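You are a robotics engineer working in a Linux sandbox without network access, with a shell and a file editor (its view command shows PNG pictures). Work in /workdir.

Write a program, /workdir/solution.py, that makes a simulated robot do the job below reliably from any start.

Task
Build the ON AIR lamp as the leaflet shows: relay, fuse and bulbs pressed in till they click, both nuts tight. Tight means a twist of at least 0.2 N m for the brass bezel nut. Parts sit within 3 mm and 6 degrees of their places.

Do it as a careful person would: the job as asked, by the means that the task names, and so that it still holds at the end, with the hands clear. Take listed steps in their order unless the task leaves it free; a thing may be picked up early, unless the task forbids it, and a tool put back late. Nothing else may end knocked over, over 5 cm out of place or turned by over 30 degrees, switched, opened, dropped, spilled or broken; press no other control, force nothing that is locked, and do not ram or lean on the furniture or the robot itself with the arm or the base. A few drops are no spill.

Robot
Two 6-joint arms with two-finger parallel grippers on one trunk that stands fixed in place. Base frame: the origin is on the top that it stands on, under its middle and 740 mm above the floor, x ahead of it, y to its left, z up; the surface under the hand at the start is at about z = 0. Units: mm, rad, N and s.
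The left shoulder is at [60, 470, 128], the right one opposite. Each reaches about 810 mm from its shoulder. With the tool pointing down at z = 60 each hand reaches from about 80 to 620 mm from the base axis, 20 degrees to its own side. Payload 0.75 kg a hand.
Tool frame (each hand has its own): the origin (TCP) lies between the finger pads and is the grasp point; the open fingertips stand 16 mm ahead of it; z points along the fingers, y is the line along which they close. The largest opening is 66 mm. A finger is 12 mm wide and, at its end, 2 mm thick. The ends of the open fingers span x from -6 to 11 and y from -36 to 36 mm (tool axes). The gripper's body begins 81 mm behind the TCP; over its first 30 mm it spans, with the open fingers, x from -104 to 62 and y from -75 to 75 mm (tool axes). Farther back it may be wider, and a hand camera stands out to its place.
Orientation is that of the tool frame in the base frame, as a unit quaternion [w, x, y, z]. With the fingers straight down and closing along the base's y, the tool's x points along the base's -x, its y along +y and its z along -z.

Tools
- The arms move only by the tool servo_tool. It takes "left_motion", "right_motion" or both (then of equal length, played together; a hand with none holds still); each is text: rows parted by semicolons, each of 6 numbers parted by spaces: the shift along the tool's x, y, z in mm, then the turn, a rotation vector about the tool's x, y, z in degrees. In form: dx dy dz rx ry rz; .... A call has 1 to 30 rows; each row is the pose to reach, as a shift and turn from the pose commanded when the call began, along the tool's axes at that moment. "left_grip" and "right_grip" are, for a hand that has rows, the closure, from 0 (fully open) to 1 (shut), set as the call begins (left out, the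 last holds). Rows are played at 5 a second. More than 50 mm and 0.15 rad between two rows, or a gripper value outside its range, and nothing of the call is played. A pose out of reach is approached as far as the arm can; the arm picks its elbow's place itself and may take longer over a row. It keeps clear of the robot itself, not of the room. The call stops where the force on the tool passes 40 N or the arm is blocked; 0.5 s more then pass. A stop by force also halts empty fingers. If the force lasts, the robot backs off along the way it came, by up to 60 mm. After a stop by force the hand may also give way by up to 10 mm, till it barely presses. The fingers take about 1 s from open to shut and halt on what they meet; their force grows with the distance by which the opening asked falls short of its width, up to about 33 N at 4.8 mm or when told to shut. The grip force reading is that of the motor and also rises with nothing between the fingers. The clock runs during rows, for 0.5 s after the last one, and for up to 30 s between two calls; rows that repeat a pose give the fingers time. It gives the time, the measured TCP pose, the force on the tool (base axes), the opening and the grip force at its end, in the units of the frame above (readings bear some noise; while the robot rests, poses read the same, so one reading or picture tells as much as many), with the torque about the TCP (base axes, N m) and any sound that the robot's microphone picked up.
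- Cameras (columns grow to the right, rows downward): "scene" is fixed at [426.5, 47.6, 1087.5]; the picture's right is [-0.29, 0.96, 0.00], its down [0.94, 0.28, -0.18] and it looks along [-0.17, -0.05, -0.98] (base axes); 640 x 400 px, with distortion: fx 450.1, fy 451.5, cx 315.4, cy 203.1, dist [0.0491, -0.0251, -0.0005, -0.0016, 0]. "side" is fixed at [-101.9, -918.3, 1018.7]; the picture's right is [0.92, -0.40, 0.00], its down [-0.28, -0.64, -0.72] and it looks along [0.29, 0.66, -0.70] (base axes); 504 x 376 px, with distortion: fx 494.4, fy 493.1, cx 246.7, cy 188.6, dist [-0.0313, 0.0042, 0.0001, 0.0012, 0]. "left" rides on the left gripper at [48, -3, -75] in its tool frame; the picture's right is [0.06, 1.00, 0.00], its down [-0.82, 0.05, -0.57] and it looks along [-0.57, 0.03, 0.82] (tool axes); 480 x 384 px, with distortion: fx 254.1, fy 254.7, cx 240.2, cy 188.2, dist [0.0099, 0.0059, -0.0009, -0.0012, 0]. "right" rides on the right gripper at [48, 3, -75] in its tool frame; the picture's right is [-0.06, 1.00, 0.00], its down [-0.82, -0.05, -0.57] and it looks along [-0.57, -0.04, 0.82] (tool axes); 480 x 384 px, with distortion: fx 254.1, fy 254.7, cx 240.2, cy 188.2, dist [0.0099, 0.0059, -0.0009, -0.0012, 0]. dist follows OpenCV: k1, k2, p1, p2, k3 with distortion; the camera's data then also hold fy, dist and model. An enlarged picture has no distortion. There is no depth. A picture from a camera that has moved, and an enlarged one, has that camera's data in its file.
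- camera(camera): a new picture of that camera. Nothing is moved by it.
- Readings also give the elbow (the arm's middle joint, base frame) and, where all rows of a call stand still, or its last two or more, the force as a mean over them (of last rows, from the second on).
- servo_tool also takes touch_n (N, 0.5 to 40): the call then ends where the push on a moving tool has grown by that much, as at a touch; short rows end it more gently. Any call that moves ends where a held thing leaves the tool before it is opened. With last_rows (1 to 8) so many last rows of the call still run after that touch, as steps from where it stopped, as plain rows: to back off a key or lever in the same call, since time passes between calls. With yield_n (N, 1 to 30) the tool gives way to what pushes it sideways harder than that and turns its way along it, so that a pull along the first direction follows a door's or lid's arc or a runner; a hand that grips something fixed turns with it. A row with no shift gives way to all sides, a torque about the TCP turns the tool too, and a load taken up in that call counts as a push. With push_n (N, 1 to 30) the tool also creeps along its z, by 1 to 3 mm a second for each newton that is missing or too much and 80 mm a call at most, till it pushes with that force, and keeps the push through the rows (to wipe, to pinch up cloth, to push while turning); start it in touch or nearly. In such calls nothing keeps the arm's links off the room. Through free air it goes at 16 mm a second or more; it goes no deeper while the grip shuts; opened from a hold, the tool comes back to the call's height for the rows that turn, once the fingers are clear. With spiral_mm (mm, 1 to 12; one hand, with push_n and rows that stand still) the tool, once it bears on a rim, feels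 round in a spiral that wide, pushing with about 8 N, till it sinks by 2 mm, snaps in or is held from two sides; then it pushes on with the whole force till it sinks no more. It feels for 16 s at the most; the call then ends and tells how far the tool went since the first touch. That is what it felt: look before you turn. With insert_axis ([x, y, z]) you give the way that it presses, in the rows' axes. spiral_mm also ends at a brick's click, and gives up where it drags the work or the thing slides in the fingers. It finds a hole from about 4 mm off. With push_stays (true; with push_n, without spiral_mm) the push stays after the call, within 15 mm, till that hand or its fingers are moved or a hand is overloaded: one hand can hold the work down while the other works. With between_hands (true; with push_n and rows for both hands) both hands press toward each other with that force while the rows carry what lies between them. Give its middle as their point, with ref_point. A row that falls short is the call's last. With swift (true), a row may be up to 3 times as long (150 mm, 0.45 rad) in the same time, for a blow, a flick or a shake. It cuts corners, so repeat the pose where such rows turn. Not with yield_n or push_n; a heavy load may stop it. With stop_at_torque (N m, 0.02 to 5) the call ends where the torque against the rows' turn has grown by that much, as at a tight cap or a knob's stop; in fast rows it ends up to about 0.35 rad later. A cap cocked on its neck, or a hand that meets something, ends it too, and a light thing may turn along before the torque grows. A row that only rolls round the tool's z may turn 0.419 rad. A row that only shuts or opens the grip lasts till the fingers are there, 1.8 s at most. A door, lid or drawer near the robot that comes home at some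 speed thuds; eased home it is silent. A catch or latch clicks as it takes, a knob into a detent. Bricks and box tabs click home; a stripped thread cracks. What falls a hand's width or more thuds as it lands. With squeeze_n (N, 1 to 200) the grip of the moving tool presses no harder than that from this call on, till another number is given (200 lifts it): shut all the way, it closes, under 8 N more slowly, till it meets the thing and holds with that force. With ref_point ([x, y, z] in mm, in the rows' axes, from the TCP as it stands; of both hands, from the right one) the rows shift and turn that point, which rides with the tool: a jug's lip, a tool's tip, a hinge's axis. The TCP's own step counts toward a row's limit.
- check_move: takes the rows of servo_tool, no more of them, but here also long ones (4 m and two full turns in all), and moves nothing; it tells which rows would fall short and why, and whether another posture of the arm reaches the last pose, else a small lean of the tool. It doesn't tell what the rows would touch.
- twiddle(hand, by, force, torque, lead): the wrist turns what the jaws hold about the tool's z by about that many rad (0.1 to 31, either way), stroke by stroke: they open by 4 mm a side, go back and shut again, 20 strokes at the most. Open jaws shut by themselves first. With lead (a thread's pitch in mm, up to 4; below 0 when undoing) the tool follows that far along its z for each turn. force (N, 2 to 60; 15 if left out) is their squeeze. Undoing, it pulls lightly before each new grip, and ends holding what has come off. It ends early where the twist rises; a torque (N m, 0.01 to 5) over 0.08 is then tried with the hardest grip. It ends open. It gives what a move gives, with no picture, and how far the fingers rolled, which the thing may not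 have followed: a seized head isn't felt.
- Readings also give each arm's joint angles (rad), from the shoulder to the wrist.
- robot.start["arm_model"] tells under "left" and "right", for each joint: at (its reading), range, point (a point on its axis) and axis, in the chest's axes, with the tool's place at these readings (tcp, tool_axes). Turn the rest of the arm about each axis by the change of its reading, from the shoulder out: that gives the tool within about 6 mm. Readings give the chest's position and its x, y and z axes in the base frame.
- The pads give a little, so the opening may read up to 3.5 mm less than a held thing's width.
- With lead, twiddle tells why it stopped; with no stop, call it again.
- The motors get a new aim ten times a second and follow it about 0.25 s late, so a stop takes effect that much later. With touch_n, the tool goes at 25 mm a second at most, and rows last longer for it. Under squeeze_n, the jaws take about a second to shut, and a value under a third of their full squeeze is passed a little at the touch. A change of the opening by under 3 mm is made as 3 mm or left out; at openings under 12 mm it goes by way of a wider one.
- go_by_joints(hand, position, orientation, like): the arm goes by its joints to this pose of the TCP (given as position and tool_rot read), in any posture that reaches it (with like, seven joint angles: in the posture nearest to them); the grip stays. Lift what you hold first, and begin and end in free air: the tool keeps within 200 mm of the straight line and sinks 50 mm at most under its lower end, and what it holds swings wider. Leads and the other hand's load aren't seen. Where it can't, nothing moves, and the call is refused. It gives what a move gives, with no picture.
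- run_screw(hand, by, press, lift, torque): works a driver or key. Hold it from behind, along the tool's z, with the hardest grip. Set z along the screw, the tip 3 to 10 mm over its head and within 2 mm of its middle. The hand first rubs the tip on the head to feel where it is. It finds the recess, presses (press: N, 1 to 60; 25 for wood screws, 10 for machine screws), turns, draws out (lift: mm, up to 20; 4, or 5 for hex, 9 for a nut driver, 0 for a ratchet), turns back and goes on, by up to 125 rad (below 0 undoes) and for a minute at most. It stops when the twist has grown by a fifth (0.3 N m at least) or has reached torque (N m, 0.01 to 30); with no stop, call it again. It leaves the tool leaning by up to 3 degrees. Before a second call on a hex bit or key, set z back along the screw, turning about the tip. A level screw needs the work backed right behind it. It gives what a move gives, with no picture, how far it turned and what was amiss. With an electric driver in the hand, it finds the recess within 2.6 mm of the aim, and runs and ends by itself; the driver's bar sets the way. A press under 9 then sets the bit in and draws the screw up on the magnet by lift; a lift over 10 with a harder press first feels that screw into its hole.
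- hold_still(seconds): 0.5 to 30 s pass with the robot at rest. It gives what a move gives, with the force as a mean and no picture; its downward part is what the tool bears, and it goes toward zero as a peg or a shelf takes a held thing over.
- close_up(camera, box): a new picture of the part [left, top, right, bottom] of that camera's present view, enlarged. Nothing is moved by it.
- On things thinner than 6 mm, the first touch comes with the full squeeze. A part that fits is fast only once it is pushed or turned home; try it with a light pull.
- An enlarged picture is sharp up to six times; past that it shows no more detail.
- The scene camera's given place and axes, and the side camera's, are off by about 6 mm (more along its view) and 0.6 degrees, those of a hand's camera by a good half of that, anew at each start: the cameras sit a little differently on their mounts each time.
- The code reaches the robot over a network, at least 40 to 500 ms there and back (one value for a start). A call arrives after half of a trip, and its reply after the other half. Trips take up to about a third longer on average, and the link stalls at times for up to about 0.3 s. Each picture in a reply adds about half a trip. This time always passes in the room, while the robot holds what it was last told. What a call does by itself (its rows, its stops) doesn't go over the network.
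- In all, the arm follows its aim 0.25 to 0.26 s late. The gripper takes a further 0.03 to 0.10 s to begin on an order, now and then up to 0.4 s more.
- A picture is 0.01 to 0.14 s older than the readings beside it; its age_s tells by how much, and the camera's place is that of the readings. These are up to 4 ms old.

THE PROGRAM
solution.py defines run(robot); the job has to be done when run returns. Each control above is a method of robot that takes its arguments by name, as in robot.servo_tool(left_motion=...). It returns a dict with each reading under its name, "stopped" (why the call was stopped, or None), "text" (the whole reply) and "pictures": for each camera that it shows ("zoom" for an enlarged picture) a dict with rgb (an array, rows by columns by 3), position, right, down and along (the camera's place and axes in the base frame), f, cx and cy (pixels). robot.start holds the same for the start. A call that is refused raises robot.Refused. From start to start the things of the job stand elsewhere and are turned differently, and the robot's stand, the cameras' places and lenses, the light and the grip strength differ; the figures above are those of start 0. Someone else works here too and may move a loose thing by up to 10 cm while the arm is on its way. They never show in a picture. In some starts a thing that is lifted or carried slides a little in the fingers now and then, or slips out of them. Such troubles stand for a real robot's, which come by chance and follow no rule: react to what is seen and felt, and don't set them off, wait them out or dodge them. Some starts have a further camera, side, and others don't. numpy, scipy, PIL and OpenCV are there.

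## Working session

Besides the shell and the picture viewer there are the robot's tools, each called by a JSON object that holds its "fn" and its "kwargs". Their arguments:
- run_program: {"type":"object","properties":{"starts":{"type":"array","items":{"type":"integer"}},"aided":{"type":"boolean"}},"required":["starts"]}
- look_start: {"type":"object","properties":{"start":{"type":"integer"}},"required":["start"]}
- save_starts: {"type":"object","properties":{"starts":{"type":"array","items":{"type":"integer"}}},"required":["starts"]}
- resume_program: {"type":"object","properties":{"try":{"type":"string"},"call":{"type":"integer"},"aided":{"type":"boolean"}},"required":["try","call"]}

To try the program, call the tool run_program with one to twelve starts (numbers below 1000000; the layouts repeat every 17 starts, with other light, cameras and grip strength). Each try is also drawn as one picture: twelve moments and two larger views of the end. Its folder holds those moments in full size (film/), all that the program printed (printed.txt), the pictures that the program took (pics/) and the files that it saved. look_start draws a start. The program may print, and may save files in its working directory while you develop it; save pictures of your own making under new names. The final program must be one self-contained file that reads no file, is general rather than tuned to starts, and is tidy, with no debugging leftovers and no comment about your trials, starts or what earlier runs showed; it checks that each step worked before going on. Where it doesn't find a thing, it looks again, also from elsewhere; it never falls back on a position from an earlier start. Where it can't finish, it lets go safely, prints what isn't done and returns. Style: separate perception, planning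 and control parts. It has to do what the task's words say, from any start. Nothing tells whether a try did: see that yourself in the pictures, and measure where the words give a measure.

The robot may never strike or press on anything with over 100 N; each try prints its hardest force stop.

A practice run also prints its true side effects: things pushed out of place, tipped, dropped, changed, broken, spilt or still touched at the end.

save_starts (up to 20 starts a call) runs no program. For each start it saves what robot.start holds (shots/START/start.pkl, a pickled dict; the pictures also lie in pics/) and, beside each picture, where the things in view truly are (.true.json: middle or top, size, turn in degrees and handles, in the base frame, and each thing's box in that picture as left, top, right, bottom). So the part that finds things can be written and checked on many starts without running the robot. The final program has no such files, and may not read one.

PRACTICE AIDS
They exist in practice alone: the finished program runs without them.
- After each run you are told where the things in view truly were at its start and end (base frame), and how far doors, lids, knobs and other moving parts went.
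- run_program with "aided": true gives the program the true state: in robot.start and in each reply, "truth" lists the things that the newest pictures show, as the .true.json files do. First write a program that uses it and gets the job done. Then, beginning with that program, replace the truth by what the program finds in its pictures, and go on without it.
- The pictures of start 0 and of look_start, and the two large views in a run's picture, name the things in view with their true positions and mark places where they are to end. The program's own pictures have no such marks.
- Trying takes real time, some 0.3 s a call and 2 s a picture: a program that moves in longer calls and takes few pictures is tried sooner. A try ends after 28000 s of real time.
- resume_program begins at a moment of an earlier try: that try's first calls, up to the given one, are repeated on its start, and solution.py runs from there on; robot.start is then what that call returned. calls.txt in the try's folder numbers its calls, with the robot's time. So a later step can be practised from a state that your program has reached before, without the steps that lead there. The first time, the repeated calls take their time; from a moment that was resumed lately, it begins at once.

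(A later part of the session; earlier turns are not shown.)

```bash
cd /workdir; cat src/g_plan.py
```

```text
# ======================================================================================
# Planning, part 1: the hand, the room around it, and ways through that room.
# ======================================================================================

WIDEST, FINGERTIP, PAD_MIDDLE = 66.0, 16.3, 2.0
DOWN = turn(y=180)
# Sections of a finger: z, from x to x, thickness.
FINGER = ((FINGERTIP, -3, 8, 2.8), (0, -6, 12.5, 8.7), (-16, -8, 18, 13.3), (-46, -12, 28, 22), (-82, -15, 28, 22))
PALM = (Shape().block((-18, 30), (-76, 76), (-108, -79)).block((25, 64), (-26, 26), (-112, -69))
        .block((-124, -30), (-26, 26), (-146, -96)).block((-38, 38), (-42, 42), (-235, -108)))


@functools.lru_cache(None)
def fingers(opening, grown=0.0):
    """Both fingers at an opening, as a kind of thing in the tool frame."""
    shape = Shape()
    for side in (1, -1):
        shape.solid([(x, side * (opening / 2 + y), z + grown) for z, x0, x1, thickness in FINGER
                     for x in (x0 - grown, x1 + grown) for y in (-grown, thickness + grown)])
    return Kind("fingers", shape, 1, 0.0)


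@functools.lru_cache(None)
def mitten(opening, end=FINGERTIP):
    """The fingers, as far as this z, together with the room between them."""
    corners = np.vstack(fingers(opening).shape.corners)
    return Shape().solid(corners[corners[:, 2] <= end])


class Room:
    """Obstacles, given as (shape, pose) pairs."""

    def __init__(self, placed):
        self.planes, bounds = [], []
        for shape, T in placed:
            for corners, planes in zip(shape.corners, shape.planes):
                normals = planes[:, :3] @ T[:3, :3].T
                self.planes.append((normals.T, planes[:, 3] - normals @ T[:3, 3]))
                bounds.append([apply(T, corners).min(0), apply(T, corners).max(0)])
        self.low, self.high = np.array(bounds).transpose(1, 0, 2)
        self.points = np.vstack([apply(T, shape.cloud) for shape, T in placed])

    def clearance(self, shape, T, enough=10.0):
        """The least distance between a shape at this pose and the obstacles, if it is under enough."""
        points, least = apply(T, shape.cloud), enough
        low, high = points.min(0) - enough, points.max(0) + enough
        close = np.flatnonzero(((self.low < high) & (self.high > low)).all(1))
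        for k in close:
            inside = points[((points > self.low[k] - enough) & (points < self.high[k] + enough)).all(1)]
            if len(inside):
                least = min(least, (inside @ self.planes[k][0] + self.planes[k][1]).max(1).min())
        if len(close) and least > 0:
            inside = self.points[((self.points > low) & (self.points < high)).all(1)]
            if len(inside):
                least = min(least, shape.clearance(apply(inverse(T), inside)).min())
        return least


GROUND = Room([(FLOOR, np.eye(4))])


def posture(arm, T):
    """The joint angles for a tool pose and a cost for how awkward they are; infinite if out of reach."""
    q = arm.calibration.joints(T)
    if q is None or (np.abs(q - arm.chain.limits.mean(1)) > np.diff(arm.chain.limits)[:, 0] / 2 - 0.07).any():
        return None, np.inf
    stretch = np.linalg.norm(T[:3, 3] - arm.chain.lengths[2] * T[:3, 2] - arm.shoulder)
    roll, bend, twist = np.degrees(np.abs(q[3:]))
    if stretch > 588 or bend < 14 or roll > 140:
        return None, np.inf
    return q, (max(stretch - 500, 0) / 90) ** 2 + (max(35 - bend, 0) / 25) ** 2 + 0.3 * (roll / 90) ** 2 \
        + 0.2 * (twist / 170) ** 4


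class Space:
    """Where the hands may go among these things and heaps of cloth."""

    def __init__(self, arms, things, heaps):
        self.arms, self.things, self.heaps = arms, things, heaps
        self.cloth = [Room([(heap, np.eye(4))]) for heap in heaps]
        robot = Shape().lathe([(60, 0), (60, 900)], arms[0].calibration.base[:2, 3], sides=12)
        for arm in arms:
            robot.lathe([(108, 0), (108, 210)], arm.shoulder[:2], sides=16)
        self.room = Room([(thing.shape, thing.T) for thing in things] + [(LEAFLET, np.eye(4)), (robot, np.eye(4))])

    def hand_cost(self, T, opening):
        """A cost for the nearness of the palm and the fingers' roots to things, and for brushing cloth."""
        roots = self.room.clearance(mitten(round(opening), -16), T, 7)
        palm = min(self.room.clearance(PALM, T, 16), GROUND.clearance(PALM, T, 16))
        brush = sum(12 - room.clearance(shape, T, 12) for room in self.cloth
                    for shape in (PALM, fingers(round(opening)).shape))
        return np.inf if palm < 5 or roots < 1.5 else (16 - palm) / 25 + (7 - roots) / 8 + brush / 14

    def clearance(self, T, jaws, enough, held=None, give=0.0):
        """How far the palm, these jaws and a part held in the tool frame keep off everything, if under enough.

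        The cloth counts as smaller by give.
        """
        bodies = [(jaws, T), (PALM, T)] + ([(held.shape, T @ held.T)] if held else [])
        rooms = [(GROUND, 0.0), (self.room, 0.0)] + [(room, give) for room in self.cloth]
        return min(room.clearance(shape, at, enough) + extra for shape, at in bodies for room, extra in rooms)

    def free(self, T, jaws, margin, held=None, give=0.0):
        return self.clearance(T, jaws, max(margin, 0.0), held, give) >= margin

    def raised(self, arm, T, height):
        """Joint angles with the tool that much higher, and drawn in or out as far as its reach needs."""
        inward = unit((arm.shoulder - T[:3, 3]) * (1, 1, 0))
        for pull in (0, 15, 30, -30, 60, -60, 100):
            q, _ = posture(arm, shift(*(height * UP + pull * inward)) @ T)
            if q is not None:
                return [q]
        return []

    def way(self, arm, q, held=None):
        """Joint angles through which the arm gets to q without touching anything, or None.

        It may brush the cloth's outline no deeper than it does at one of its ends.
        """
        start, goal, jaws = arm.tool, arm.calibration.tool(q), mitten(round(arm.width))
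        give = max([3 - room.clearance(shape, T, 3) for room in self.cloth for shape in (jaws, PALM)
                    for T in (start, goal)], default=0.0)
        least = [self.clearance(T, jaws, 14, held, give) - 1.5 for T in (start, goal)]

        def clear(stops, wanted):
            def margin(T):
                return min(wanted, *(max(m, 0.25 * np.linalg.norm((T - end)[:3, 3]) + min(m, 0))
                                     for m, end in zip(least, (start, goal))))
            return all(self.free(T, jaws, margin(T), held, give)
                       for a, b in zip(stops, stops[1:]) for T in poses_between(arm, a, b))
        lifts = [[self.raised(arm, T, max(z - T[2, 3], 0)) for T in (start, goal)] for z in (110, 150, 200, 260)]
        for wanted in (12.0, 6.0, 2.0) if least[1] > -2 else ():
            for way in [[]] + [up + down for up, down in lifts]:
                if clear([arm.q] + way + [q], wanted):
                    return way + [q]
            roots = [[[end]] + [[end] + lift[k] for lift in lifts[:2] if lift[k] and clear([end] + lift[k], wanted)]
                     for k, end in enumerate((arm.q, q))]
            way = detour(arm, roots, functools.partial(clear, wanted=wanted))
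            if way:
                return way[1:]
        return None

    def way_to_view(self, arm, target, distance, cost_of_view):
        """The way to joint angles at which the hand's camera looks at a point, or None.

        cost_of_view takes the camera's pose and the joint angles.
        """
        seat, options = arm.calibration.seat(), []
        for yaw, lean, farther in itertools.product(range(0, 360, 20), (-35, -15, 0, 15), (0, 50)):
            camera = turn(z=yaw) @ turn(y=180 + lean) @ pose(rotation=seat[:3, :3])
            camera[:3, 3] = target - (distance + farther) * camera[:3, 2]
            q, cost = posture(arm, camera @ inverse(seat))
            if q is not None:
                line = target - np.outer((20, 40, 60, 80), camera[:3, 2])
                veiled = sum(np.maximum(15 - heap.clearance(line), 0).sum() for heap in self.heaps)
                options.append((cost + cost_of_view(camera, q) + veiled / 12 + farther / 20, q, camera))
        rim = ring(8, 0, sides=4) + target
        screens = [(thing.shape, inverse(thing.T)) for thing in self.things if not near([thing], target, 1)]
        stops = (q for _, q, camera in sorted(options, key=lambda option: option[0])
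                 if not any(shape.hides(apply(T, camera[:3, 3]), apply(T, rim)).sum() > 2 for shape, T in screens)
                 and self.free(camera @ inverse(seat), mitten(WIDEST), 12))
        return next(filter(None, (self.way(arm, q) for q in itertools.islice(stops, 5))), None)


def view_cost(arm, earlier, slant, leeway):
    """A cost for camera poses: near this slant, well apart from earlier views, and not far for the arm."""
    def cost(camera, q):
        apart = min([angle_between(camera[:3, 2], view.T[:3, 2]) for view in earlier] + [50])
        return (50 - apart) / 10 + ((angle_between(camera[:3, 2], -UP) - slant) / leeway) ** 2 \
            + 0.15 * np.abs(q - arm.q).sum()
    return cost


def sweep(a, b):
    """About how far the hand sweeps as the joints turn from a to b."""
    return np.abs(b - a) @ (500, 500, 400, 200, 200, 120)


def poses_between(arm, a, b):
    """Tool poses, about a finger's width apart, as the joints turn evenly from a to b."""
    count = int(sweep(a, b) / 30) + 1
    return (arm.calibration.tool(a + (b - a) * k / count) for k in range(1, count + 1))


def detour(arm, trees, clear):
    """Grows two trees of clear paths toward postures drawn in the open until they meet; gives that path, or None."""
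    random, (a, b) = np.random.default_rng(0), (tree[-1][-1] for tree in trees)
    for spread in np.linspace(0.4, 1.6, 150):
        T = arm.calibration.tool(a + random.random() * (b - a) + spread * random.normal(
            (0, -0.15, -0.1, 0, 0.15, 0), (0.3, 0.2, 0.25, 0.4, 0.3, 0.6)))
        q, cost = posture(arm, T)
        if cost < 1.5 and 110 < T[2, 3] < 330 and T[2, 2] < -0.35:
            paths = [min(tree, key=lambda path: sweep(path[-1], q)) + [q] for tree in trees]
            grown = [clear(path[-2:]) for path in paths]
            if all(grown):
                return paths[0] + paths[1][-2::-1]
            for tree, path in itertools.compress(zip(trees, paths), grown):
                tree.append(path)
    return None


# ======================================================================================
# Planning, part 2: how to hold a part, and in which legs to bring it to its place.
# ======================================================================================

class Hold:
    """A way to hold a part: the tool's pose in the part's frame, and the width between the pads."""

    def __init__(self, G, width, lean, cost):
        self.G, self.width, self.lean, self.cost = G, width, lean, cost


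def side_holds(width, spins, half, low, high, floor, heights, leans, centre=0.0, toll=0.0):
    """Holds on two opposite faces, or lines, that span +- half across the part and low to high along it.

    The fingertips stay above floor. Each inner list is one hold at ever smaller depths in the fingers.
    """
    face = np.array(list(itertools.product(np.linspace(-1, 1, 13) * min(half, 12), [0], np.linspace(low, high, 21))))
    tips = [(x, 0, FINGERTIP) for x in FINGER[0][1:3]]
    for spin, height, lean, flip in itertools.product(spins, heights, leans, (0, 180)):
        depths, middle = [], PAD_MIDDLE if lean or half else 0.0
        for depth in (0, 4, 7, 9, 10.5, 12, 13.5, 15):
            G = shift(z=height) @ turn(y=180 + lean) @ turn(z=flip) @ shift(-middle, 0, -depth)
            x, _, z = apply(inverse(G), face).T
            touch = np.c_[x, z][(z < FINGERTIP - 0.5) & (z > -8) & (np.abs(x - PAD_MIDDLE) < 5 + 0.2 * (FINGERTIP - z))]
            spread = np.sqrt(touch.var(0).sum()) if len(touch) > 3 else 0.0
            if apply(G, tips)[:, 2].min() >= floor and spread > 1.2:
                cost = toll + 2.5 / spread + 0.02 * depth
                depths.append(Hold(shift(y=centre) @ turn(z=spin) @ G, width, lean, cost))
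        yield sorted(depths, key=lambda hold: hold.cost)


def rescue_holds(length, *plugs):
    """Holds on the two ends, or across the plug, of a part that lies too close to something for any other."""
    for spin, side in itertools.product((0, 90), (90, -90)):
        yield [Hold(shift(z=length / 2) @ turn(z=spin) @ turn(x=side) @ shift(-PAD_MIDDLE, 0, -depth), length, 180, 2.5)
               for depth in (9, 10.5, 12, 13.5)]
    for (spin, width), flip in itertools.product(zip((90, 0), plugs), (0, 180)):
        G = shift(z=-0.5) @ turn(z=spin) @ turn(y=270) @ turn(z=flip)
        yield [Hold(G @ shift(-PAD_MIDDLE, 0, -depth), width, 180, 3.0) for depth in (10.5, 12, 13.5)]


PIN_LEANS = (0, 20, 35, 45, 55, 65, 90, 115, 140)
HOLDS = {BULB: [*side_holds(18.1, [0], 0, 21, 31, 10, (24, 26.5, 29), PIN_LEANS), *rescue_holds(38.7, 9.2)],
         FUSE: [*side_holds(14.1, [0], 0, 9.5, 27.5, 10.5, (17, 20, 23), PIN_LEANS), *rescue_holds(28.8, 8.5)],
         RELAY: [*side_holds(21.6, [0], 8, 9.5, 34.5, 11, (22, 26), PIN_LEANS),
                 *side_holds(16.6, [90], 10.5, 9.5, 34.5, 11, (22, 26), PIN_LEANS), *rescue_holds(34.8, 9.4, 13.8)],
         NUT: [*side_holds(25.2, [0], 0, 4.5, 12.5, 2.4, (8.5,), (0, 20, 35, 50)),
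               *side_holds(25.2, [0], 0, 4.5, 12.5, -9, (8.5,), (70, 90, 115)),
               *side_holds(25.2, [0], 0, 4.5, 12.5, -9, (5.5, 6.5), (135, 140, 145))],
         LENS: [*side_holds(41.6, [90, 270], 18, 10, 20.5, 10.6, (16,), (0, 12, 25)),
                *side_holds(37.2, [0, 180], 20, 10, 20.5, 10.6, (16,), (0, 12, 25)),
                *side_holds(41.6, [90, 270], 18, 10, 20.5, 10.6, (18,), (37, 50), toll=1.0),
                *side_holds(37.2, [0, 180], 20, 10, 20.5, 10.6, (18,), (37, 50), toll=1.0)],
         GRID: [*side_holds(58, [90, 270], 146, 0, 40, 12, (30,), (0, 12, 25))],
         BEZEL: [*side_holds(58, [90, 270], 172, 0, 8, 0.5, (4.5,), (0, 12, 25), centre=4.0),
                 *side_holds(55.2, [0, 180], 20, 0, 8, 0.5, (4.5,), (0, 12, 25), centre=24.0)]}
STEEPEST = {NUT: 50, LENS: 25}  # The greatest lean of a hold with which a part is put into its seat.


def seen_end_on(kind, hold):
    """Whether the hand's camera looks so nearly along a held part that a swing in the fingers would hardly show."""
    return kind in PINS and angle_between(hold.G[2, :3], unit(np.array([46, 0, -83]))) < (12 if kind is BULB else 20)


def alike(part, T):
    """The poses in which a part looks just as it does at T."""
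    if not part.kind.period:
        level = np.cross(UP, T[:3, 2])
        T = frame(T[:3, 3], T[:3, 2], level if np.linalg.norm(level) > 0.1 else (0, 1, 0))
    period = 360.0 if part.letter in ("A", "R") else part.kind.period or 15.0
    return [T @ SPINS[int(spin)] for spin in np.arange(0, 360, period)]


def nearest_alike(part, T, other):
    """Of the poses in which a part looks as it does at T, the one that is turned most like another pose."""
    return min(alike(part, T), key=lambda option: np.abs(option - other)[:3, :3].sum())


SPINS = {spin: turn(z=spin) for spin in range(0, 360, 15)}


class Stance:
    """An arm with a hold on a part that is at a pose."""

    def __init__(self, arm, hold, T, gap, cost):
        self.arm, self.hold, self.T, self.gap, self.cost = arm, hold, T, gap, cost

    @property
    def tool(self):
        return self.T @ self.hold.G

    @property
    def manner(self):
        return self.arm.name, self.hold.width, round(self.hold.lean / 25)

    @property
    def opening(self):
        return min(self.hold.width + 2 * self.gap, WIDEST)


class Planner(Space):
    """Plans for one part among the other things."""

    def __init__(self, arms, things, heaps, part):
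        super().__init__(arms, [thing for thing in things if thing is not part], heaps)
        self.part = part

    def stance(self, arm, hold, poses, gaps):
        """The best stance with this hold on the part at one of these poses, or None."""
        options, closed = [], fingers(round(hold.width)).shape
        for T in poses:
            tool = T @ hold.G
            tilt, slope = np.degrees([np.arccos(np.clip(-tool[2, 2], -1, 1)), np.arcsin(min(abs(tool[2, 1]), 1))])
            if tilt < 68 and slope < 33 and GROUND.clearance(closed, tool, 2) > 0.7:
                options.append((posture(arm, tool)[1] + 0.5 * (tilt / 62) ** 4 + (slope / 18) ** 2, T, tool))
        best, bound = None, np.inf
        for cost, T, tool in sorted(options, key=lambda option: option[0]):
            if not cost < bound or self.room.clearance(closed, tool, 1) < 0.3:
                continue
            for gap, toll in [(gap, toll) for gap, toll in gaps if cost + toll < bound]:
                shape = fingers(round(min(hold.width + 2 * gap, WIDEST))).shape
                clearance = min(self.room.clearance(shape, shift(*lift * way_out(tool)) @ tool, 3) for lift in (0, 8))
                if clearance > min(0.3 * gap, 1.5) and GROUND.clearance(shape, tool, 2) > 0.5:
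                    total = cost + toll + 0.1 * (3 - clearance) + self.hand_cost(tool, hold.width + 2 * gap)
                    if total < bound and posture(arm, shift(z=26) @ tool)[0] is not None:
                        best, bound = Stance(arm, hold, T, gap, total), total
                    if total < np.inf:
                        break
        return best

    def take(self, arm, hold, T):
        return self.stance(arm, hold, alike(self.part, T), ((7, 0.0), (4, 0.15), (2.5, 0.7), (1.5, 2.0)))

    def put(self, arm, hold, T):
        return self.stance(arm, hold, alike(self.part, T), ((7, 0.0), (4, 0.1), (2.5, 0.3)))

    def upright(self, point, tip, opening, at_work):
        """An arm, the one at work if that will do, and its pose straight down with a tip of the tool at a point."""
        options = []
        for arm, yaw in itertools.product(self.arms, range(0, 360, 15)):
            tool = shift(*point) @ turn(z=yaw) @ DOWN @ shift(*-np.asarray(tip))
            q, cost = posture(arm, tool)
            if q is not None and self.free(tool, fingers(opening).shape, 1.0):
                options.append((cost + 0.7 * (arm is not at_work) + 0.1 * abs(q[5] - arm.q[5]), arm, tool))
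        return min(options, key=lambda option: option[0])[1:] if options else None

    def takes(self, T):
        """For each kind of hold, the best stance in which the part can be taken at T; the best first."""
        found, arms = [], [arm for arm in self.arms if np.linalg.norm(T[:3, 3] - arm.shoulder) < 760]
        for arm, depths in itertools.product(arms, HOLDS[self.part.kind]):
            stances = filter(None, (self.take(arm, hold, T) for hold in depths))
            best = next(stances, None)
            if best:
                others = itertools.islice(stances, 2 if best.gap < 7 else 0)
                found.append(min([best, *others], key=lambda take: take.cost + take.hold.cost))
                found[-1].cost += 0.7 * self.part.tried.count(found[-1].manner)
        return sorted(found, key=lambda take: take.cost + take.hold.cost)

    def leg(self, takes, put, bound=np.inf):
        """The best (cost, take, put) under a bound; put(take) gives the stance at the goal."""
        best = (bound, None, None)
        for take in takes:
            if take.cost + take.hold.cost >= best[0]:
                break
            end = put(take)
            if end and take.cost + take.hold.cost + end.cost < best[0]:
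                best = (take.cost + take.hold.cost + end.cost, take, end)
        return best

    def stopovers(self, first, goal, shunned=()):
        """The poses in which the first arm may lay the part down, for one free spot after the other.

        The spots are the handiest for either arm to go on from, and well off the shunned points.
        """
        part, spots, plot, yaws = self.part, {arm: [] for arm in self.arms}, self.part.shape, [0]
        if part.kind in PARTS:
            radius = np.linalg.norm(part.shape.cloud - (0, 0, part.kind.middle), axis=1).max()
            plot, yaws = Shape().lathe([(radius, 1), (radius, 20)], sides=8), range(0, 360, 30)

        def strain(arm, point, easy=430):
            reach = np.linalg.norm((point - arm.shoulder)[:2])
            return (max(reach - easy, 0) / 100) ** 2 + (max(220 - reach, 0) / 50) ** 2
        for x, y in itertools.product((-125, -30, 20, 75, 110, 145), range(-360, 361, 30)):
            spot = np.array([x, y, ground((x, y))])
            if all(room.clearance(plot, shift(*spot) @ shift(z=0.5), 14) >= 14 for room in [self.room] + self.cloth) \
                    and all(plot.clearance(np.array([point - spot]))[0] > 60 for point in shunned):
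                cost = strain(first, spot) + np.linalg.norm(spot - part.middle) / 1000 + 0.5 * (spot[2] == 0)
                for arm in self.arms:
                    spots[arm].append((cost + strain(arm, spot) + strain(arm, goal[:3, 3], 520), tuple(spot)))
        handiest = sorted(entry for arm in self.arms for entry in sorted(spots[arm])[:5])
        tilt = angle_between(part.T[:3, 2], UP)
        rests = [rest for rest in part.kind.rests if tilt - 105 < angle_between(rest[0][:3, 2], UP) < 100]
        drop = 4.0 if tilt > 135 else 0.0  # The fingers reach past a part that was taken on its head.
        for spot in dict.fromkeys(spot for _, spot in handiest):
            yield [shift(*spot) @ shift(z=height + drop) @ turn(z=yaw) @ rest @ shift(z=-part.kind.middle)
                   for rest, height, odds in rests if odds == rests[0][2]
                   for yaw in yaws if part.kind.period or not yaw or abs(rest[2, 2]) < 0.5]

    def aside(self, shunned):
        """A leg, as (take, put), that lays the part down well off these points; or None."""
        takes = self.takes(self.part.T)[:12]
        for poses in self.stopovers(takes[0].arm, self.part.T, shunned) if takes else ():
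            legs = [self.leg(takes, lambda take: self.put(take.arm, take.hold, T)) for T in poses]
            _, take, put = min(legs, key=lambda leg: leg[0])
            if take:
                return take, put
        return None

    def plan(self, goal):
        """The next leg toward the goal as (take, put, whether that is the goal), or None."""
        ends = {}

        def put(take):
            key = (take.arm, take.hold)
            if key not in ends:
                fits = take.hold.lean <= STEEPEST.get(self.part.kind, 70)
                ends[key] = self.put(take.arm, take.hold, goal) if fits else None
                if ends[key] and seen_end_on(self.part.kind, take.hold):
                    ends[key].cost += 1.0
            return ends[key]
        takes = self.takes(self.part.T)
        cost, take, end = self.leg(takes, put)
        best, fallback = (cost, take, end, True), None
        for poses in self.stopovers(takes[0].arm, goal) if takes and cost > 5 else ():
            for T in poses:
                first = self.leg(takes[:12], lambda take: self.put(take.arm, take.hold, T), best[0] - 2)
                if first[1]:
                    fallback = fallback or first
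                    second = self.leg(self.takes(T), put, best[0] - first[0] - 1)
                    if second[1]:
                        best = (first[0] + second[0] + 1, first[1], first[2], False)
                    if best[0] < 6:
                        break
            if not best[3]:
                break
        if not best[1] and fallback:
            best = fallback + (False,)
        self.cost = best[0]  # DEV
        return best[1:] if best[1] else None


def way_out(tool):
    """The direction nearest to straight up in which the open fingers slide off a part."""
    return unit(UP - tool[2, 1] * tool[:3, 1])
```

```bash
cd /workdir; cat src/j_job.py; cat src/z_dev.py; cat dev/harness.py; cat dev/off.py; cat dev/t314.py dev/t320.py
```

```text
# ======================================================================================
# The job.
# ======================================================================================

TRIES = 7
TROUBLES = (Setback, ValueError, IndexError, QhullError, cv2.error)  # All but the first: a fit that broke down.


class Job:
    """The leaflet's steps in their order; after a setback it looks again and goes on."""

    def __init__(self, robot):
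        self.rig = Rig(robot)
        self.bench = Bench(self.rig)
        self.worker = Worker(self.bench)
        self.open_seats = [list(step) for step in STEPS]
        self.manners = {seat: [] for step in STEPS for seat in step}
        self.stale = True

    def attempt(self, action, *arguments):
        """Tells whether an action worked; if not, the hands are made free and the bench will be surveyed anew."""
        try:
            action(*arguments)
            return True
        except TROUBLES as trouble:
            print(f"Setback: {trouble}.")
            if not isinstance(trouble, Setback): import traceback; print(traceback.format_exc())  # DEV
        self.stale = True
        for _ in range(3):
            try:
                self.worker.recover()
                break
            except TROUBLES as trouble:
                print(f"While freeing the hand: {trouble}.")
        return False

    def look_around(self):
        if self.stale:
            self.bench.survey()
            self.stale = False

    def prepare(self):
        for arm in self.rig.arms:
            self.rig.resume(arm)
        self.look_around()
        for arm in self.rig.arms:
            if not arm.calibration.proven:
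                self.bench.calibrate(arm)

    def choose(self, seat, step):
        """The part for a seat. Like parts go to like seats in their order along the lamp."""
        self.look_around()
        for thing in self.bench.things:
            if thing.seat is seat:
                return thing
        if not self.bench.loose(seat):
            self.bench.survey()
        if not self.bench.loose(seat):
            self.bench.search(seat)
        if not self.bench.loose(seat):
            self.bench.survey(seat.kind)
        parts = sorted(self.bench.loose(seat), key=lambda part: part.middle[1])
        if not parts:
            raise Setback(f"no {seat} is in sight")
        rank = sum(other.kind is seat.kind and other.letter == seat.letter and other.T[1, 3] < seat.T[1, 3]
                   for other in step)
        return min(parts, key=lambda part: (not self.bench.stands_in(part, seat, 6), part.failures,
                                            abs(parts.index(part) - rank)))

    def fill(self, seat, step):
        part, self.rig.subject = self.choose(seat, step), seat
        print("SEAT", seat, seat.T[:2, 3], "t=%.0f" % self.rig.reply["time_s"])  # DEV
        if not part.seat:
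            part.failures, part.tried = part.failures + 1, self.manners[seat]
            self.worker.bring(part, seat)
        if not part.seat:
            self.worker.insert(seat)
        self.worker.secure(part, seat)

    def complete(self, step):
        """Fills the seats of one step; tells whether all are filled."""
        failures = {seat: 0 for seat in step}
        while step:
            dev_checkpoint(self)  # DEV
            seat = min(step, key=lambda seat: failures[seat] // 2)
            if failures[seat] >= TRIES:
                return False
            if self.attempt(self.fill, seat, step):
                step.remove(seat)
            else:
                failures[seat] += 1
        return True

    def withdraw(self):
        for arm in self.rig.arms:
            self.bench.park(arm)

    def run(self):
        if any(self.attempt(self.prepare) for _ in range(3)):
            all(self.complete(step) for step in self.open_seats)
        any(self.attempt(self.withdraw) for _ in range(3))
        missing = [str(seat) for step in self.open_seats for seat in step]
        print("Not done: " + ", ".join(missing) + "." if missing else "The lamp is built.")


def run(robot):
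    Job(robot).run()
DEVSTATE = dict(n=0, save=True)  # DEV
def dev_note(*a):  # DEV
    print("     ", *[np.round(x, 2) if isinstance(x, (float, np.ndarray)) else x for x in a])  # DEV
def dev_things(bench):  # DEV
    print("   survey:", " ".join(f"{t.letter or t.kind.name[:2]}{t.middle[:2].round().astype(int)}".replace(" ", ",") for t in bench.things[1:] if not t.fitted))  # DEV
def dev_look(bench, arm, view, camera, fit):  # DEV
    e = difference(camera @ inverse(arm.calibration.seat()), arm.tool)  # DEV
    DEVSTATE["look"] = "cal %.1f/%.2f(%.2f,%d)" % (np.linalg.norm(e[:3]), np.linalg.norm(e[3:]), fit.support, fit.count)  # DEV
    if len(arm.calibration.sightings) < 8: print("      ", DEVSTATE["look"], end="")  # DEV
def dev_plan(part, leg):  # DEV
    take, put, last = leg  # DEV
    print(f"   plan {part}: {take.arm.name} lean {take.hold.lean}{'B' if put.tool[2, 0] < 0 else 'A'} w{take.hold.width} gap {take.gap} G{to_vector(inverse(take.hold.G))[:3].round(1)} cost {take.cost:.1f}+{take.hold.cost:.1f}+{put.cost:.1f}", "" if last else f"stopover {put.T[:3, 3].round()}")  # DEV
def dev_fit(label, before, found, score, views, screens, axes=np.eye(4)):  # DEV
    d = axes[:3, :3].T @ (found.middle - before.middle); r = axes[:3, :3].T @ (np.degrees(np.cross(before.T[:3, 2], found.T[:3, 2])) if not found.kind.period else difference(found.T, before.T)[3:])  # DEV
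    DEVSTATE["n"] += 1  # DEV
    print(f"      #{DEVSTATE['n']} {label} {found} score {score:.2f} moved {d.round(1)} {r.round(1)} {DEVSTATE.get('look')}".replace("  ", " "))  # DEV
    ims = []  # DEV
    if score > 0.72: return  # DEV
    import pickle, copy; vs = [copy.copy(v) for v in views]  # DEV
    for v in vs: v.tone = None; v._maps = {}; v.screens = [(t.shape.corners, t.T) for t in v.screens]  # DEV
    pickle.dump((label, found.kind.name, found.letter, before.T, found.T, vs, axes), open(f"fit{DEVSTATE['n']:03d}.pkl", "wb"))  # DEV
    for v in views:  # DEV
        big = found.kind not in PARTS; k = 1.2 if big else 3  # DEV
        im = cv2.resize(v.rgb, None, fx=k, fy=k, interpolation=cv2.INTER_CUBIC)[:, :, ::-1].copy()  # DEV
        for u, w in (Trace(*entries(v, v.T, [found], v.screens + screens)[0], spacing=3).pixels + 0.5) * k - 0.5:  # DEV
            cv2.circle(im, (int(round(u * 16)), int(round(w * 16))), 12, (255, 0, 255), -1, cv2.LINE_AA, 4)  # DEV
        if not big:  # DEV
            u, w = np.clip(v.project(found.middle)[0], 0, v.size).astype(int) * k  # DEV
            im = cv2.copyMakeBorder(im, 240, 240, 240, 240, 0)[w:w + 480, u:u + 480]  # DEV
        ims.append(im)  # DEV
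    for j, im in enumerate(ims): cv2.imwrite(f"fit{DEVSTATE['n']:03d}{'abcd'[j]}.jpg", im)  # DEV
def dev_checkpoint(job):  # DEV
    n = getattr(job.rig.robot, "n", None)  # DEV
    if isinstance(n, int):  # DEV
        import pickle  # DEV
        pickle.dump(dict(n=n, arms=job.rig.arms, gains=job.rig.gains, clicked=[sum(STEPS, []).index(s) for s in job.rig.clicked if s], scene=job.bench.scene, stale=job.stale, arm=job.worker.arm and job.worker.arm.name, misses=job.bench.misses, heaps=[h.corners[0] for h in job.bench.heaps], alarms=job.bench.alarms, things=[(t.kind.name, t.T, t.letter, t.fitted, t.failures, t.seat and sum(STEPS, []).index(t.seat)) for t in job.bench.things], seats=[[STEPS[k].index(s) for s in step] for k, step in enumerate(job.open_seats)]), open(f"ck{n:04d}.pkl", "wb"))  # DEV
        print("ck", n, end=" ")  # DEV
from core import *
import core
KINDS={k.name:k for k in (BOARD,BASE,GRID,BEZEL,BULB,FUSE,RELAY,NUT,LENS)}
class Counter:
    def __init__(s,robot,n=0): s._r=robot; s.n=n; s.start=robot.start; s.Refused=robot.Refused; s.truth=None
    def __getattr__(s,name):
        f=getattr(s._r,name)
        def g(**k):
            s.n+=1; r=f(**k)
            if r.get('truth'): s.truth=r['truth']['things'] if isinstance(r['truth'],dict) else r['truth']
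            return r
        return g
def restore(robot,path):
    C=pickle.load(open(glob.glob('/workdir/runs/'+path)[0],'rb'))
    rig=Rig.__new__(Rig); rig.robot=Counter(robot,C['n']); rig.arms=C['arms']; rig.subject=None; rig.gains=C.get('gains',dict(scene=1.0,left=1.0,right=1.0)); rig.clicked={sum(STEPS,[])[k] for k in C.get('clicked',C.get('wclicks',[]))}; rig.reply={'time_s':0}
    for a in rig.arms: a.calibration.proven=True
    job=Job.__new__(Job); job.rig=rig; job.bench=b=Bench(rig); job.worker=Worker(b); job.stale=C['stale']
    b.scene=C['scene']; b.misses=C['misses']; b.heaps=[Shape().solid(h) for h in C.get('heaps',[])]; b.alarms=C.get('alarms',[]); b.things=[]
    ALL=sum(STEPS,[]); job.worker.arm=next((a for a in rig.arms if a.name==C['arm']),None)
    for k,T,l,f,n,se in C['things']:
        t=Thing(KINDS[k],T,l); t.fitted=f; t.failures=n; t.seat=None if se is None else ALL[se]; b.things.append(t)
    job.manners={s:[] for s in ALL}; job.open_seats=[[STEPS[k][i] for i in s] for k,s in enumerate(C['seats'])]
    return job
def whole(robot):
    go(Job(Counter(robot)))
class Enough(Exception): pass
def go(job,limit=float(os.environ.get('L',0)) or None,nsteps=None):
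    t=time.time(); sys.stdout.reconfigure(line_buffering=True)
    if nsteps: job.open_seats=job.open_seats[:nsteps]
    ck=core.dev_checkpoint
    def check(j):
        if os.path.exists('/workdir/STOP'): raise Enough
        ck(j)
    core.dev_checkpoint=check
    try: job.run()
    except Enough: print('cut short')
    print('real %.0f cpu %.0f'%(time.time()-t,time.process_time())); print(' '*4000)

def pad():
    print('.\n'*1500)
from harness import *
class Fake:
    start=None; Refused=Exception
def load(path): return restore(Fake(),path)
from off import *
import core
G=core.__dict__
f=sorted(glob.glob('/workdir/runs/053_start206/ck*.pkl'))[-1]; job=load(f[len('/workdir/runs/'):]); b=job.bench
nut=next(t for t in b.things if t.kind is NUT and not t.fitted)
for name,T in (('up',shift(165,-207,10)),('down',shift(165,-207,23)@turn(y=180))):
  nut.T=T; nut.tried=[]
  for seat in STEPS[5]:
    other=next(t for t in b.things if t.kind is NUT and t is not nut); other.T=b.place_of(next(s for s in STEPS[5] if s is not seat))
    pl=job.worker.planner(nut); t0=time.time(); leg=pl.plan(b.place_of(seat))
    print(name,seat.T[1,3],leg and (leg[0].arm.name,leg[0].hold.lean,leg[2],leg[1].T[:3,3].round(),leg[1].T[:3,2].round(1),round(pl.cost,1)),'%.0fs'%(time.time()-t0),[(k.arm.name[0],k.hold.lean) for k in pl.takes(T)[:20]])
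from replay import *
G['find_parts']=core_find
for run,xy in (('057_start320',(29,-434)),('057_start319',(91,-442))):
    b=first(run); w=Worker(b); part=min(b.things[4:],key=lambda t:np.linalg.norm(t.middle[:2]-xy)); seat=STEPS[1][4]
    print(run,part,part.middle.round(),part.T[:3,2].round(2),[(h.corners[0].min(0).round(),h.corners[0].max(0).round(),h.clearance(part.middle[None]).round()) for h in b.heaps])
    pl=w.planner(part); leg=pl.plan(b.place_of(seat)); t=leg[0]; arm=t.arm
    print('  leg',arm.name,t.hold.lean,t.gap,'cost',round(t.cost,1),leg[2],'tool z',t.tool[:3,2].round(2),'x',t.tool[:3,0].round(2))
    sp=b.space()
    for h in (0,26,45,80,120):
        q=sp.raised(arm,t.tool,h)
        if q:
            T=arm.calibration.tool(q[0]); print('   h',h,[[round(float(r.clearance(s,T,20))) for r in [sp.room]+sp.cloth] for s in (PALM,mitten(66),mitten(round(t.opening)))])
    print('  takes',[(k.arm.name[0],k.hold.lean,round(float(k.cost+k.hold.cost),1),round(float(pl.cloth[0].clearance(PALM,k.tool,20)))) for k in pl.takes(part.T)[:16]])
    pickle.dump(([h.corners[0] for h in b.heaps],[(t.kind.name,t.T,t.letter) for t in b.things],b.rig.arms),open(f'/tmp/{run}.pkl','wb'))
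```

```bash
cd /workdir; cat src/i_skills.py
```

```text
# ======================================================================================
# Control, part 3: taking, laying down, inserting, pressing and screwing on.
# ======================================================================================

HOME = 1.3  # A part that is seen less than this over its seat is down on it.
TOO_DEEP = 3.0  # A held part that seems this far under its seat has moved in the fingers.
CLICK_FORCES = (12, 18, 24, 30)
NUT_OPENING, NUT_TIPS = 35.0, 5.5  # The fingertips stay this high over the nut's seat, to clear the lenses.
ROLL_RANGE, PITCH = 165.0, 1.0
SNUG, TIGHT = 0.12, 0.32  # N m


def along(direction, distance, T):
    return shift(*distance * direction) @ T


class Grasp:
    """A part in a hand; held is that part in the tool frame, origin the tool's pose where it was taken."""

    def __init__(self, take, put, part, held):
        self.arm, self.hold, self.opening, self.put = take.arm, take.hold, take.opening, put
        self.part, self.held, self.origin, self.touched = part, held, take.arm.tool, False

    @property
    def placed(self):
        return self.held.at(self.arm.tool @ self.held.T)


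class Worker:
    """Carries out the legs that the planner gives, with one arm at a time."""

    def __init__(self, bench):
        self.bench, self.rig = bench, bench.rig
        self.grasp, self.arm = None, None

    def planner(self, part, without=None):
        return Planner(self.rig.arms, self.bench.others(without), self.bench.heaps, part)

    def plan(self, part, seat):
        """The next leg that takes a part toward its seat; a loose thing in the way is laid aside first."""
        goal = self.bench.place_of(seat)
        leg = self.planner(part).plan(goal)
        if leg is None:
            self.make_room(part, goal)
            leg = self.planner(part).plan(goal)
        if leg is None:
            raise Setback(f"the {part} cannot be taken where it lies")
        dev_plan(part, leg)  # DEV
        return leg

    def make_room(self, part, goal):
        """Lays aside the one loose thing, if there is one, without which a part could be brought to its goal."""
        points = (part.middle, goal[:3, 3])
        loose = [thing for thing in self.bench.others(part)[1:] if not (thing.fitted or thing.seat)]
        nearest = [thing for reach in (25, 50, 100) for point in points for thing in near(loose, point, reach)]
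        for thing in dict.fromkeys(nearest):
            leg = self.planner(part, thing).plan(goal) and self.planner(thing).aside(points)
            if leg:
                views = self.examine(thing, leg)
                take, put = self.planner(thing).aside(points) or leg
                dev_plan(thing, (take, put, False))  # DEV
                self.take(thing, take, put, views)
                return self.lay_down(put)

    def nearest_arm(self, part):
        return min(self.rig.arms, key=lambda arm: np.linalg.norm(arm.shoulder - part.middle))

    def employ(self, arm):
        self.bench.employ(arm)
        self.arm = arm
        return arm

    def examine(self, part, leg):
        """Measures a loose part with the arm that is likely to take it or, if that one has no view, with the other."""
        arm = leg[0].arm if leg else self.nearest_arm(part)
        with contextlib.suppress(OutOfView):
            return self.bench.examine(self.employ(arm), part)
        return self.bench.examine(self.employ(next(other for other in self.rig.arms if other is not arm)), part)

    def hover(self, tool, height, opening=None):
        """Brings the tool to about this height over a pose; the fingers first close to an opening if it is tight."""
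        arm, space = self.arm, self.bench.space()
        stops = space.raised(arm, tool, height) or space.raised(arm, tool, max(height - 20, 26))
        if not stops:
            raise Setback("a pose is out of reach")
        if opening is not None and not space.free(arm.calibration.tool(stops[0]), mitten(round(arm.width)), 6):
            self.rig.grip(arm, opening)
        self.bench.travel(arm, stops[0], self.grasp)

    def rise(self, direction=UP):
        """Draws the tool straight away, and a held frame clear off the studs; then on as far as the arm reaches."""
        arm, start, straight = self.arm, self.arm.tool, 18.0
        if self.grasp and self.grasp.part.kind in FRAMES:
            bottom = self.grasp.placed.T[:3, 3]
            if ground(bottom, self.bench.things[1:2]) > MAT_TOP:
                straight = max(straight, STUD_TOP + 8 - bottom[2])
        path = [arm.calibration.joints(along(direction, step, start))
                for step in [1.5, 4, *np.linspace(10, straight, int(straight / 9))]]
        path = [q for q in path if q is not None]
        path += self.bench.space().raised(arm, along(direction, straight, start), 27)
        self.rig.follow(arm, path or [arm.q], free=False)
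        self.rig.resume(arm)

    def take(self, part, take, put, views):
        """Closes the fingers on a part and lifts it."""
        arm, bench, rig = self.employ(take.arm), self.bench, self.rig
        part.tried.append(take.manner)
        self.hover(take.tool, 45, take.opening)
        bench.open_hand(arm)
        view, screens = bench.look(arm), near(bench.others(part), part.middle, 250)
        seen, _ = fit_thing(part.at(take.T), [view] + views, screens, (1.0, 1.0, 2.0))
        _, last = fit_thing(seen, [view], screens, (0.3, 0.3, 0.5))
        dev_fit("hover", part.at(take.T), seen, judge(seen, last, view, screens), [view], screens)  # DEV
        if last.count > 30 and judge(seen, last, view, screens) < 0.4:
            raise Setback(f"the {part} has moved")
        bench.watch_things(view, part, [seen])
        tool = seen.T @ take.hold.G
        rig.glide(arm, along(way_out(tool), 20, tool), grip=take.opening)
        rig.settle(arm, along(way_out(tool), 20, tool), 1.2 if take.gap > 3 else 0.6, (0, 0, 12))
        rig.glide(arm, tool, stride=6, free=False)
        rig.settle(arm, tool, 0.7, (0, 0, 12), (1, 1, 1, 0.3, 0.3, 0.3), tries=4)
        held = part.at(inverse(arm.tool) @ seen.T)
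        held.T[1, 3] += (inverse(take.hold.G) - held.T)[1] @ (0, 0, part.kind.middle, 1)
        off = to_vector(inverse(tool) @ arm.tool)[:3]  # DEV
        rig.grip(arm, 0)
        dev_note("grasp off", off, "closed", arm.width, take.hold.width)  # DEV
        if not -4 < arm.width - take.hold.width < 2.5:
            rig.grip(arm, take.opening)
            raise Setback(f"the fingers missed the {part}")
        self.grasp = Grasp(take, put, part, held)
        self.rise(way_out(tool))
        bench.in_hand(self.grasp)

    def present(self, goal, height):
        """Carries the held part to this height over a pose; gives the pose that it will have there, and a view."""
        grasp = self.grasp
        hold = Hold(inverse(grasp.held.T), grasp.hold.width, grasp.hold.lean, 0.0)
        put = self.planner(grasp.part).put(self.arm, hold, goal)
        if put is None:
            slip = np.abs(to_vector(grasp.held.T @ grasp.hold.G))
            if slip[:3].max() > 3 or slip[3:].max() > 7:
                raise Setback(f"the {grasp.part} cannot be put down as it is held")
            put = Stance(self.arm, hold, nearest_alike(grasp.part, goal, grasp.put.T), grasp.put.gap, 0.0)
        self.hover(put.tool, height)
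        grasp.opening = min(grasp.opening, put.opening)
        view = self.bench.in_hand(grasp)
        self.bench.watch_things(view, grasp.part, [grasp.placed])
        return put.T, view

    def release(self):
        """Takes the push off, opens the fingers and draws them away."""
        arm, grasp = self.arm, self.grasp
        grasp.part.T = grasp.placed.T
        self.rig.relax(arm)
        self.rig.grip(arm, max(grasp.opening, min(grasp.hold.width + 5, WIDEST)))
        self.grasp = None
        self.rise(way_out(arm.tool))

    def set_down(self, tool):
        self.rig.glide(self.arm, along(UP, 3, tool), stride=10)
        self.rig.glide(self.arm, along(UP, -0.5, tool), free=False)
        self.release()

    def lay_down(self, put):
        T, _ = self.present(put.T, 35)
        self.set_down(T @ inverse(self.grasp.held.T))

    def put_back(self):
        """Lays the held part down where it was taken, however it sits in the fingers now."""
        grasp = self.grasp
        lowest = [apply(T, grasp.part.shape.cloud)[:, 2].min() for T in (grasp.part.T, grasp.origin @ grasp.held.T)]
        tool = along(UP, max(lowest[0] - lowest[1], 0), grasp.origin)
        self.hover(tool, 35)
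        self.set_down(tool)

    def bring(self, part, seat):
        """Takes a part so that it can go into its seat, by way of a free spot where one hold cannot do it.

        One that stands in its socket already is left there, since a pull on it would lift the lamp.
        """
        for _ in range(4):
            views = self.examine(part, self.planner(part).plan(self.bench.place_of(seat)))
            if self.bench.stands_in(part, seat):
                part.seat = seat
                return
            take, put, last = self.plan(part, seat)
            self.take(part, take, put, views)
            if last:
                return
            self.lay_down(put)
        raise Setback(f"the {part} could not be laid out for its last leg")

    def height_over(self, tool):
        """How high the held part is over where it would be with the tool at this pose."""
        return (self.grasp.placed.T - tool @ self.grasp.held.T)[2, 3]

    def beside(self, tool):
        """How far the held part is to the side of where it would be with the tool at this pose."""
        return (self.grasp.placed.T - tool @ self.grasp.held.T)[:2, 3]

    def dip(self, tool, entry, depth):
        """Lines the held part up just over its entry height, then lowers it by the shoulder joint alone,
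        since every joint that turns adds its scatter."""
        arm, held = self.arm, self.grasp.held
        q = arm.joints(along(UP, entry, tool))
        tip, step = held.T[:3, 3], np.eye(6)[1] * 1e-3
        step = step / (apply(arm.calibration.tool(q), tip) - apply(arm.calibration.tool(q + step), tip))[2]
        start = arm.calibration.tool(q - 2.8 * step)
        turns = (0.3, 0.3, 0.2) if held.kind in PARTS else (1.2, 0.5, 2.8)
        self.rig.glide(arm, along(UP, 1.5, start), stride=6)
        error = self.rig.settle(arm, start, 0.35 if held.kind in PINS else 0.45, tip, (1, 1, 0.4) + turns)
        if error > 4:
            raise Setback(f"something is in the way of the {held}")
        way = self.height_over(tool) - entry + depth
        self.rig.follow(arm, [arm.q + share * way * step for share in (0.25, 0.5, 0.75, 1)], free=False)
        dev_note("lined up", error, SETTLES[-1][0], "sunk", entry - self.height_over(tool), (self.grasp.placed.T - tool @ held.T)[:2, 3], arm.force)  # DEV

    def enter(self, tool, seat, depth):
        """Dips the held part into its seat; where it comes down beside its line and bears there, it is aimed anew."""
        aim = tool
        for _ in range(4):
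            self.dip(aim, seat.entry, depth)
            miss = self.beside(tool)
            if np.linalg.norm(miss) < 1.0 or self.height_over(tool) < seat.entry - 2:
                return
            dev_note("aimed anew", miss)  # DEV
            aim = shift(*-0.6 * miss) @ aim

    def push(self, tool, force):
        """Pushes the held part straight down, on the line to where it would be with the tool at this pose."""
        self.rig.push(self.arm, along(UP, self.height_over(tool), tool), self.grasp.held.T[:3, 3], force)
        dev_note("push", force, (self.grasp.placed.T - tool @ self.grasp.held.T)[:3, 3], self.arm.force)  # DEV

    def feel(self):
        """Feels round with the held part until it sinks."""
        self.rig.play(self.arm, [self.arm.aim] * 3, spiral_mm=3, push_n=8,
                      insert_axis=[float(v) for v in -self.arm.tool[2, :3]])

    def slip(self):
        """How far the held part has slid in the fingers since it was last measured; infinite if it is not seen."""
        before = self.grasp.held.T[:3, 3]
        try:
            self.bench.in_hand(self.grasp, learn=False)
        except Setback:
            return np.inf
        return np.linalg.norm(self.grasp.held.T[:3, 3] - before)

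    def drive(self, tool, seat):
        """Gets a bulb, the fuse or the relay into its socket and pushes until it clicks.

        Tells whether the socket was felt to catch it.
        """
        self.enter(tool, seat, 3.5)
        for force in (7, 12):
            if self.height_over(tool) > seat.entry - 2:
                self.push(tool, force)
        if self.height_over(tool) > seat.entry - 2:
            self.feel()
            if not self.clicked(seat) and self.slip() > 1.5:
                return False
        caught = False
        for force in CLICK_FORCES:
            if -1.0 < self.height_over(tool) < seat.entry - 2 and not self.clicked(seat):
                self.push(tool, force)
                caught |= 0 < self.height_over(tool) < seat.entry - 2 and np.linalg.norm(self.beside(tool)) < 1.5
        return caught

    def lower(self, tool, seat):
        """Lowers a frame, a lens or a nut in short stages; where it bears on a rim, it feels for the way in."""
        end, felt = THREAD if seat.kind is NUT else 0.0, False
        self.enter(tool, seat, 5.5)
        while (height := self.height_over(tool)) > end + 1.0:
            if height < seat.entry - 1.0:
                self.rig.glide(self.arm, along(UP, max(height - 7, end - 1.5), tool), stride=3.5, free=False)
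            if height - self.height_over(tool) < 2.0:
                if felt or self.height_over(tool) < seat.safe:
                    break
                self.feel()
                felt = True

    def clicked(self, seat):
        return seat.kind in PINS and seat in self.rig.clicked

    def stays(self, seat, goal, caught):
        """Whether the held part is so far in its seat, which is at this pose, that it may be let go."""
        if self.clicked(seat):
            return True
        unseen = self.slip() == np.inf
        off = (self.grasp.placed.T - goal)[:3, 3]
        if off[2] < -TOO_DEEP or unseen and seat.kind in PINS:
            if not caught:
                raise Setback(f"the {self.grasp.part} has moved in the fingers")
            return True
        return off[2] < (seat.entry - 1.5 if caught else seat.safe) and np.linalg.norm(off[:2]) < 6

    def insert(self, seat):
        """Puts the held part into its seat and lets go of it."""
        grasp, bench = self.grasp, self.bench
        self.rig.clicked.discard(seat)
        for _ in range(3):
            planned = bench.place_of(seat)
            T, view = self.present(planned, seat.entry + 17)
            goal = bench.sight_seat(seat, view, grasp.placed) @ inverse(planned) @ T
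            tool, caught, grasp.touched = goal @ inverse(grasp.held.T), False, True
            if seat.kind in PINS:
                caught = self.drive(tool, seat)
            else:
                self.lower(tool, seat)
            dev_note("inserted", (grasp.placed.T - goal)[:3, 3], angle_between(grasp.placed.T[:3, 2], UP), self.arm.force, caught)  # DEV
            if self.stays(seat, goal, caught):
                grasp.part.seat = seat
                return self.release()
            self.rise()
        raise Setback(f"the {grasp.part} does not go into its seat")

    def stand_over(self, part, point, tip, opening):
        """Brings an arm straight down over a point; gives the tool's pose at that point."""
        found = self.planner(part).upright(point, tip, opening, self.arm)
        if found is None:
            raise Setback(f"the {part} cannot be reached from above")
        self.employ(found[0])
        self.hover(found[1], 30, opening)
        self.rig.grip(self.arm, opening)
        return found[1]

    def press(self, part, seat, forces):
        """Presses on a part's top with shut fingers, harder and harder until it clicks."""
        rig, tip = self.rig, (2.5, 0, FINGERTIP)
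        tool = self.stand_over(part, apply(part.T, (0, 0, part.kind.height)), tip, 0)
        arm = self.arm
        rig.glide(arm, along(UP, 4, tool), stride=8)
        rig.settle(arm, along(UP, 2.5, tool), 0.6, tip)
        rig.glide(arm, along(UP, -1.5, tool), stride=1.5, free=False)
        for force in forces:
            rig.push(arm, along(UP, apply(arm.tool - tool, tip)[2], tool), tip, force)
            drift = apply(arm.tool - tool, tip)
            dev_note("pressed", force, drift, arm.force)  # DEV
            if self.clicked(seat) or np.linalg.norm(drift[:2]) > 3.5:
                break
        rig.relax(arm)
        self.rise()

    def screw(self, nut, seat):
        """Runs a nut down its stud stroke by stroke, centring on it anew each time, and tightens it."""
        rig, level = self.rig, self.bench.place_of(seat)[2, 3]
        self.stand_over(nut, np.r_[nut.T[:2, 3], level + NUT_TIPS], (0, 0, FINGERTIP), NUT_OPENING)
        arm = self.arm
        for _ in range(16):
            rig.roll(arm, -ROLL_RANGE - arm.roll, 23)
            self.centre_on(nut, seat, level + NUT_TIPS + FINGERTIP)
            rig.grip(arm, 0)
            if not self.holds_nut():
                raise Setback("the fingers missed the nut")
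            t0 = arm.tool  # DEV
            stopped = rig.roll(arm, ROLL_RANGE - arm.roll, 14, stop_at_torque=SNUG)
            dev_note("stroke", arm.roll, arm.torque[2], arm.twist, arm.width, (arm.tool - t0)[:3, 3])  # DEV
            nut.T[2, 3] = max(nut.T[2, 3] - PITCH * (arm.roll + ROLL_RANGE) / 360, level)
            tight = (stopped or arm.twist > SNUG) and self.tighten()
            rig.relax(arm)
            rig.grip(arm, NUT_OPENING)
            if tight:
                return self.rise()
        raise Setback("the nut does not get tight")

    def holds_nut(self):
        return 21 < self.arm.width < 27

    def centre_on(self, nut, seat, height):
        """Sets the open hand, at whatever roll it has, on a nut's axis with the tool at this height."""
        arm, point = self.arm, (0, 0, 12)

        def goal():
            return frame(np.r_[nut.T[:2, 3], height], -UP, arm.tool[:3, 1])
        if arm.tool[2, 3] > height + 10:
            self.bench.on_stud(arm, nut, seat)
            self.rig.glide(arm, along(UP, 16, goal()), stride=8)
            self.rig.settle(arm, along(UP, 16, goal()), 1.0, point)
            self.rig.glide(arm, goal(), stride=5, free=False)
        self.bench.on_stud(arm, nut, seat)
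        self.rig.settle(arm, goal(), 0.6, point, (1, 1, 0.7, 0.4, 0.4, 0.01), tries=6)
        self.rig.relax(arm)
        dev_note("centred", SETTLES[-1][1], SETTLES[-1][0], (arm.tool - goal())[:3, 3])  # DEV

    def tighten(self):
        """Turns on in small steps until the twist of a tight nut is reached; tells whether it was."""
        arm, twists = self.arm, [0.0]
        readings = []  # DEV
        while self.holds_nut() and arm.roll < ROLL_RANGE + 3 and len(twists) < 14 \
                and twists[-1] > 0.6 * max(twists) - 0.03:
            if self.rig.roll(arm, 2.0 if twists[-1] > 0.7 * TIGHT else 4.0, 2):
                break
            twists.append(arm.twist)
            readings.append(arm.torque[2])  # DEV
            if twists[-1] > TIGHT and arm.torque[2] > 0.87 * TIGHT:
                dev_note("tight", np.array(twists), np.array(readings))  # DEV
                return True
        dev_note("not tight", np.array(twists), np.array(readings))  # DEV
        return False

    def secure(self, part, seat):
        """Makes a part that stands in its seat fast there, and checks that it is."""
        arm = self.arm if self.arm.tool[2, 3] < 200 else self.nearest_arm(part)
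        height = self.bench.inspect(self.employ(arm), part, seat)
        for attempt in range(3):
            silent = seat.kind in PINS and not self.clicked(seat)
            dev_note("height", height, "silent" if silent else "")  # DEV
            if seat.kind is NUT and (attempt == 0 or height > HOME):
                self.screw(part, seat)
            elif seat.kind in PINS and (silent or height > 2 * HOME):
                self.press(part, seat, CLICK_FORCES + (35,) * attempt)
            elif seat.kind is LENS and height > HOME:
                self.press(part, seat, (4, 6 + 3 * attempt))
            else:
                break
            height = self.bench.inspect(self.arm, part, seat)
        if height > (HOME if seat.kind in PINS and not self.clicked(seat) else 2 * HOME):
            if seat.kind not in PINS + (NUT,):
                part.seat = None
            raise Setback(f"the {part} stands {height:.0f} mm too high")
        if seat.kind in PINS and not self.clicked(seat):
            print(f"The {part} is down in its socket and was pressed hard, but no click was heard.")
        place = self.bench.place_of(seat)
        part.T = frame(np.r_[part.T[:2, 3], place[2, 3]], UP, nearest_alike(part, part.T, place)[:3, 1])
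        part.fitted = True

    def recover(self):
        """After a setback: lays down what is still held, and takes the hand up into free air."""
        arm = self.arm
        if arm is None:
            return
        self.rig.call("hold_still", seconds=0.5)
        if self.grasp and not self.grasp.part.seat and arm.width > 0.5 * self.grasp.hold.width:
            try:
                self.rise()
                return self.put_back()
            except Setback as trouble:
                print(f"While putting a part back: {trouble}.")
        self.grasp = None
        self.rig.grip(arm, min(arm.width + 9, WIDEST))
        if arm.tool[2, 3] < 130:
            self.rise(way_out(arm.tool))
        self.rig.resume(arm)
```

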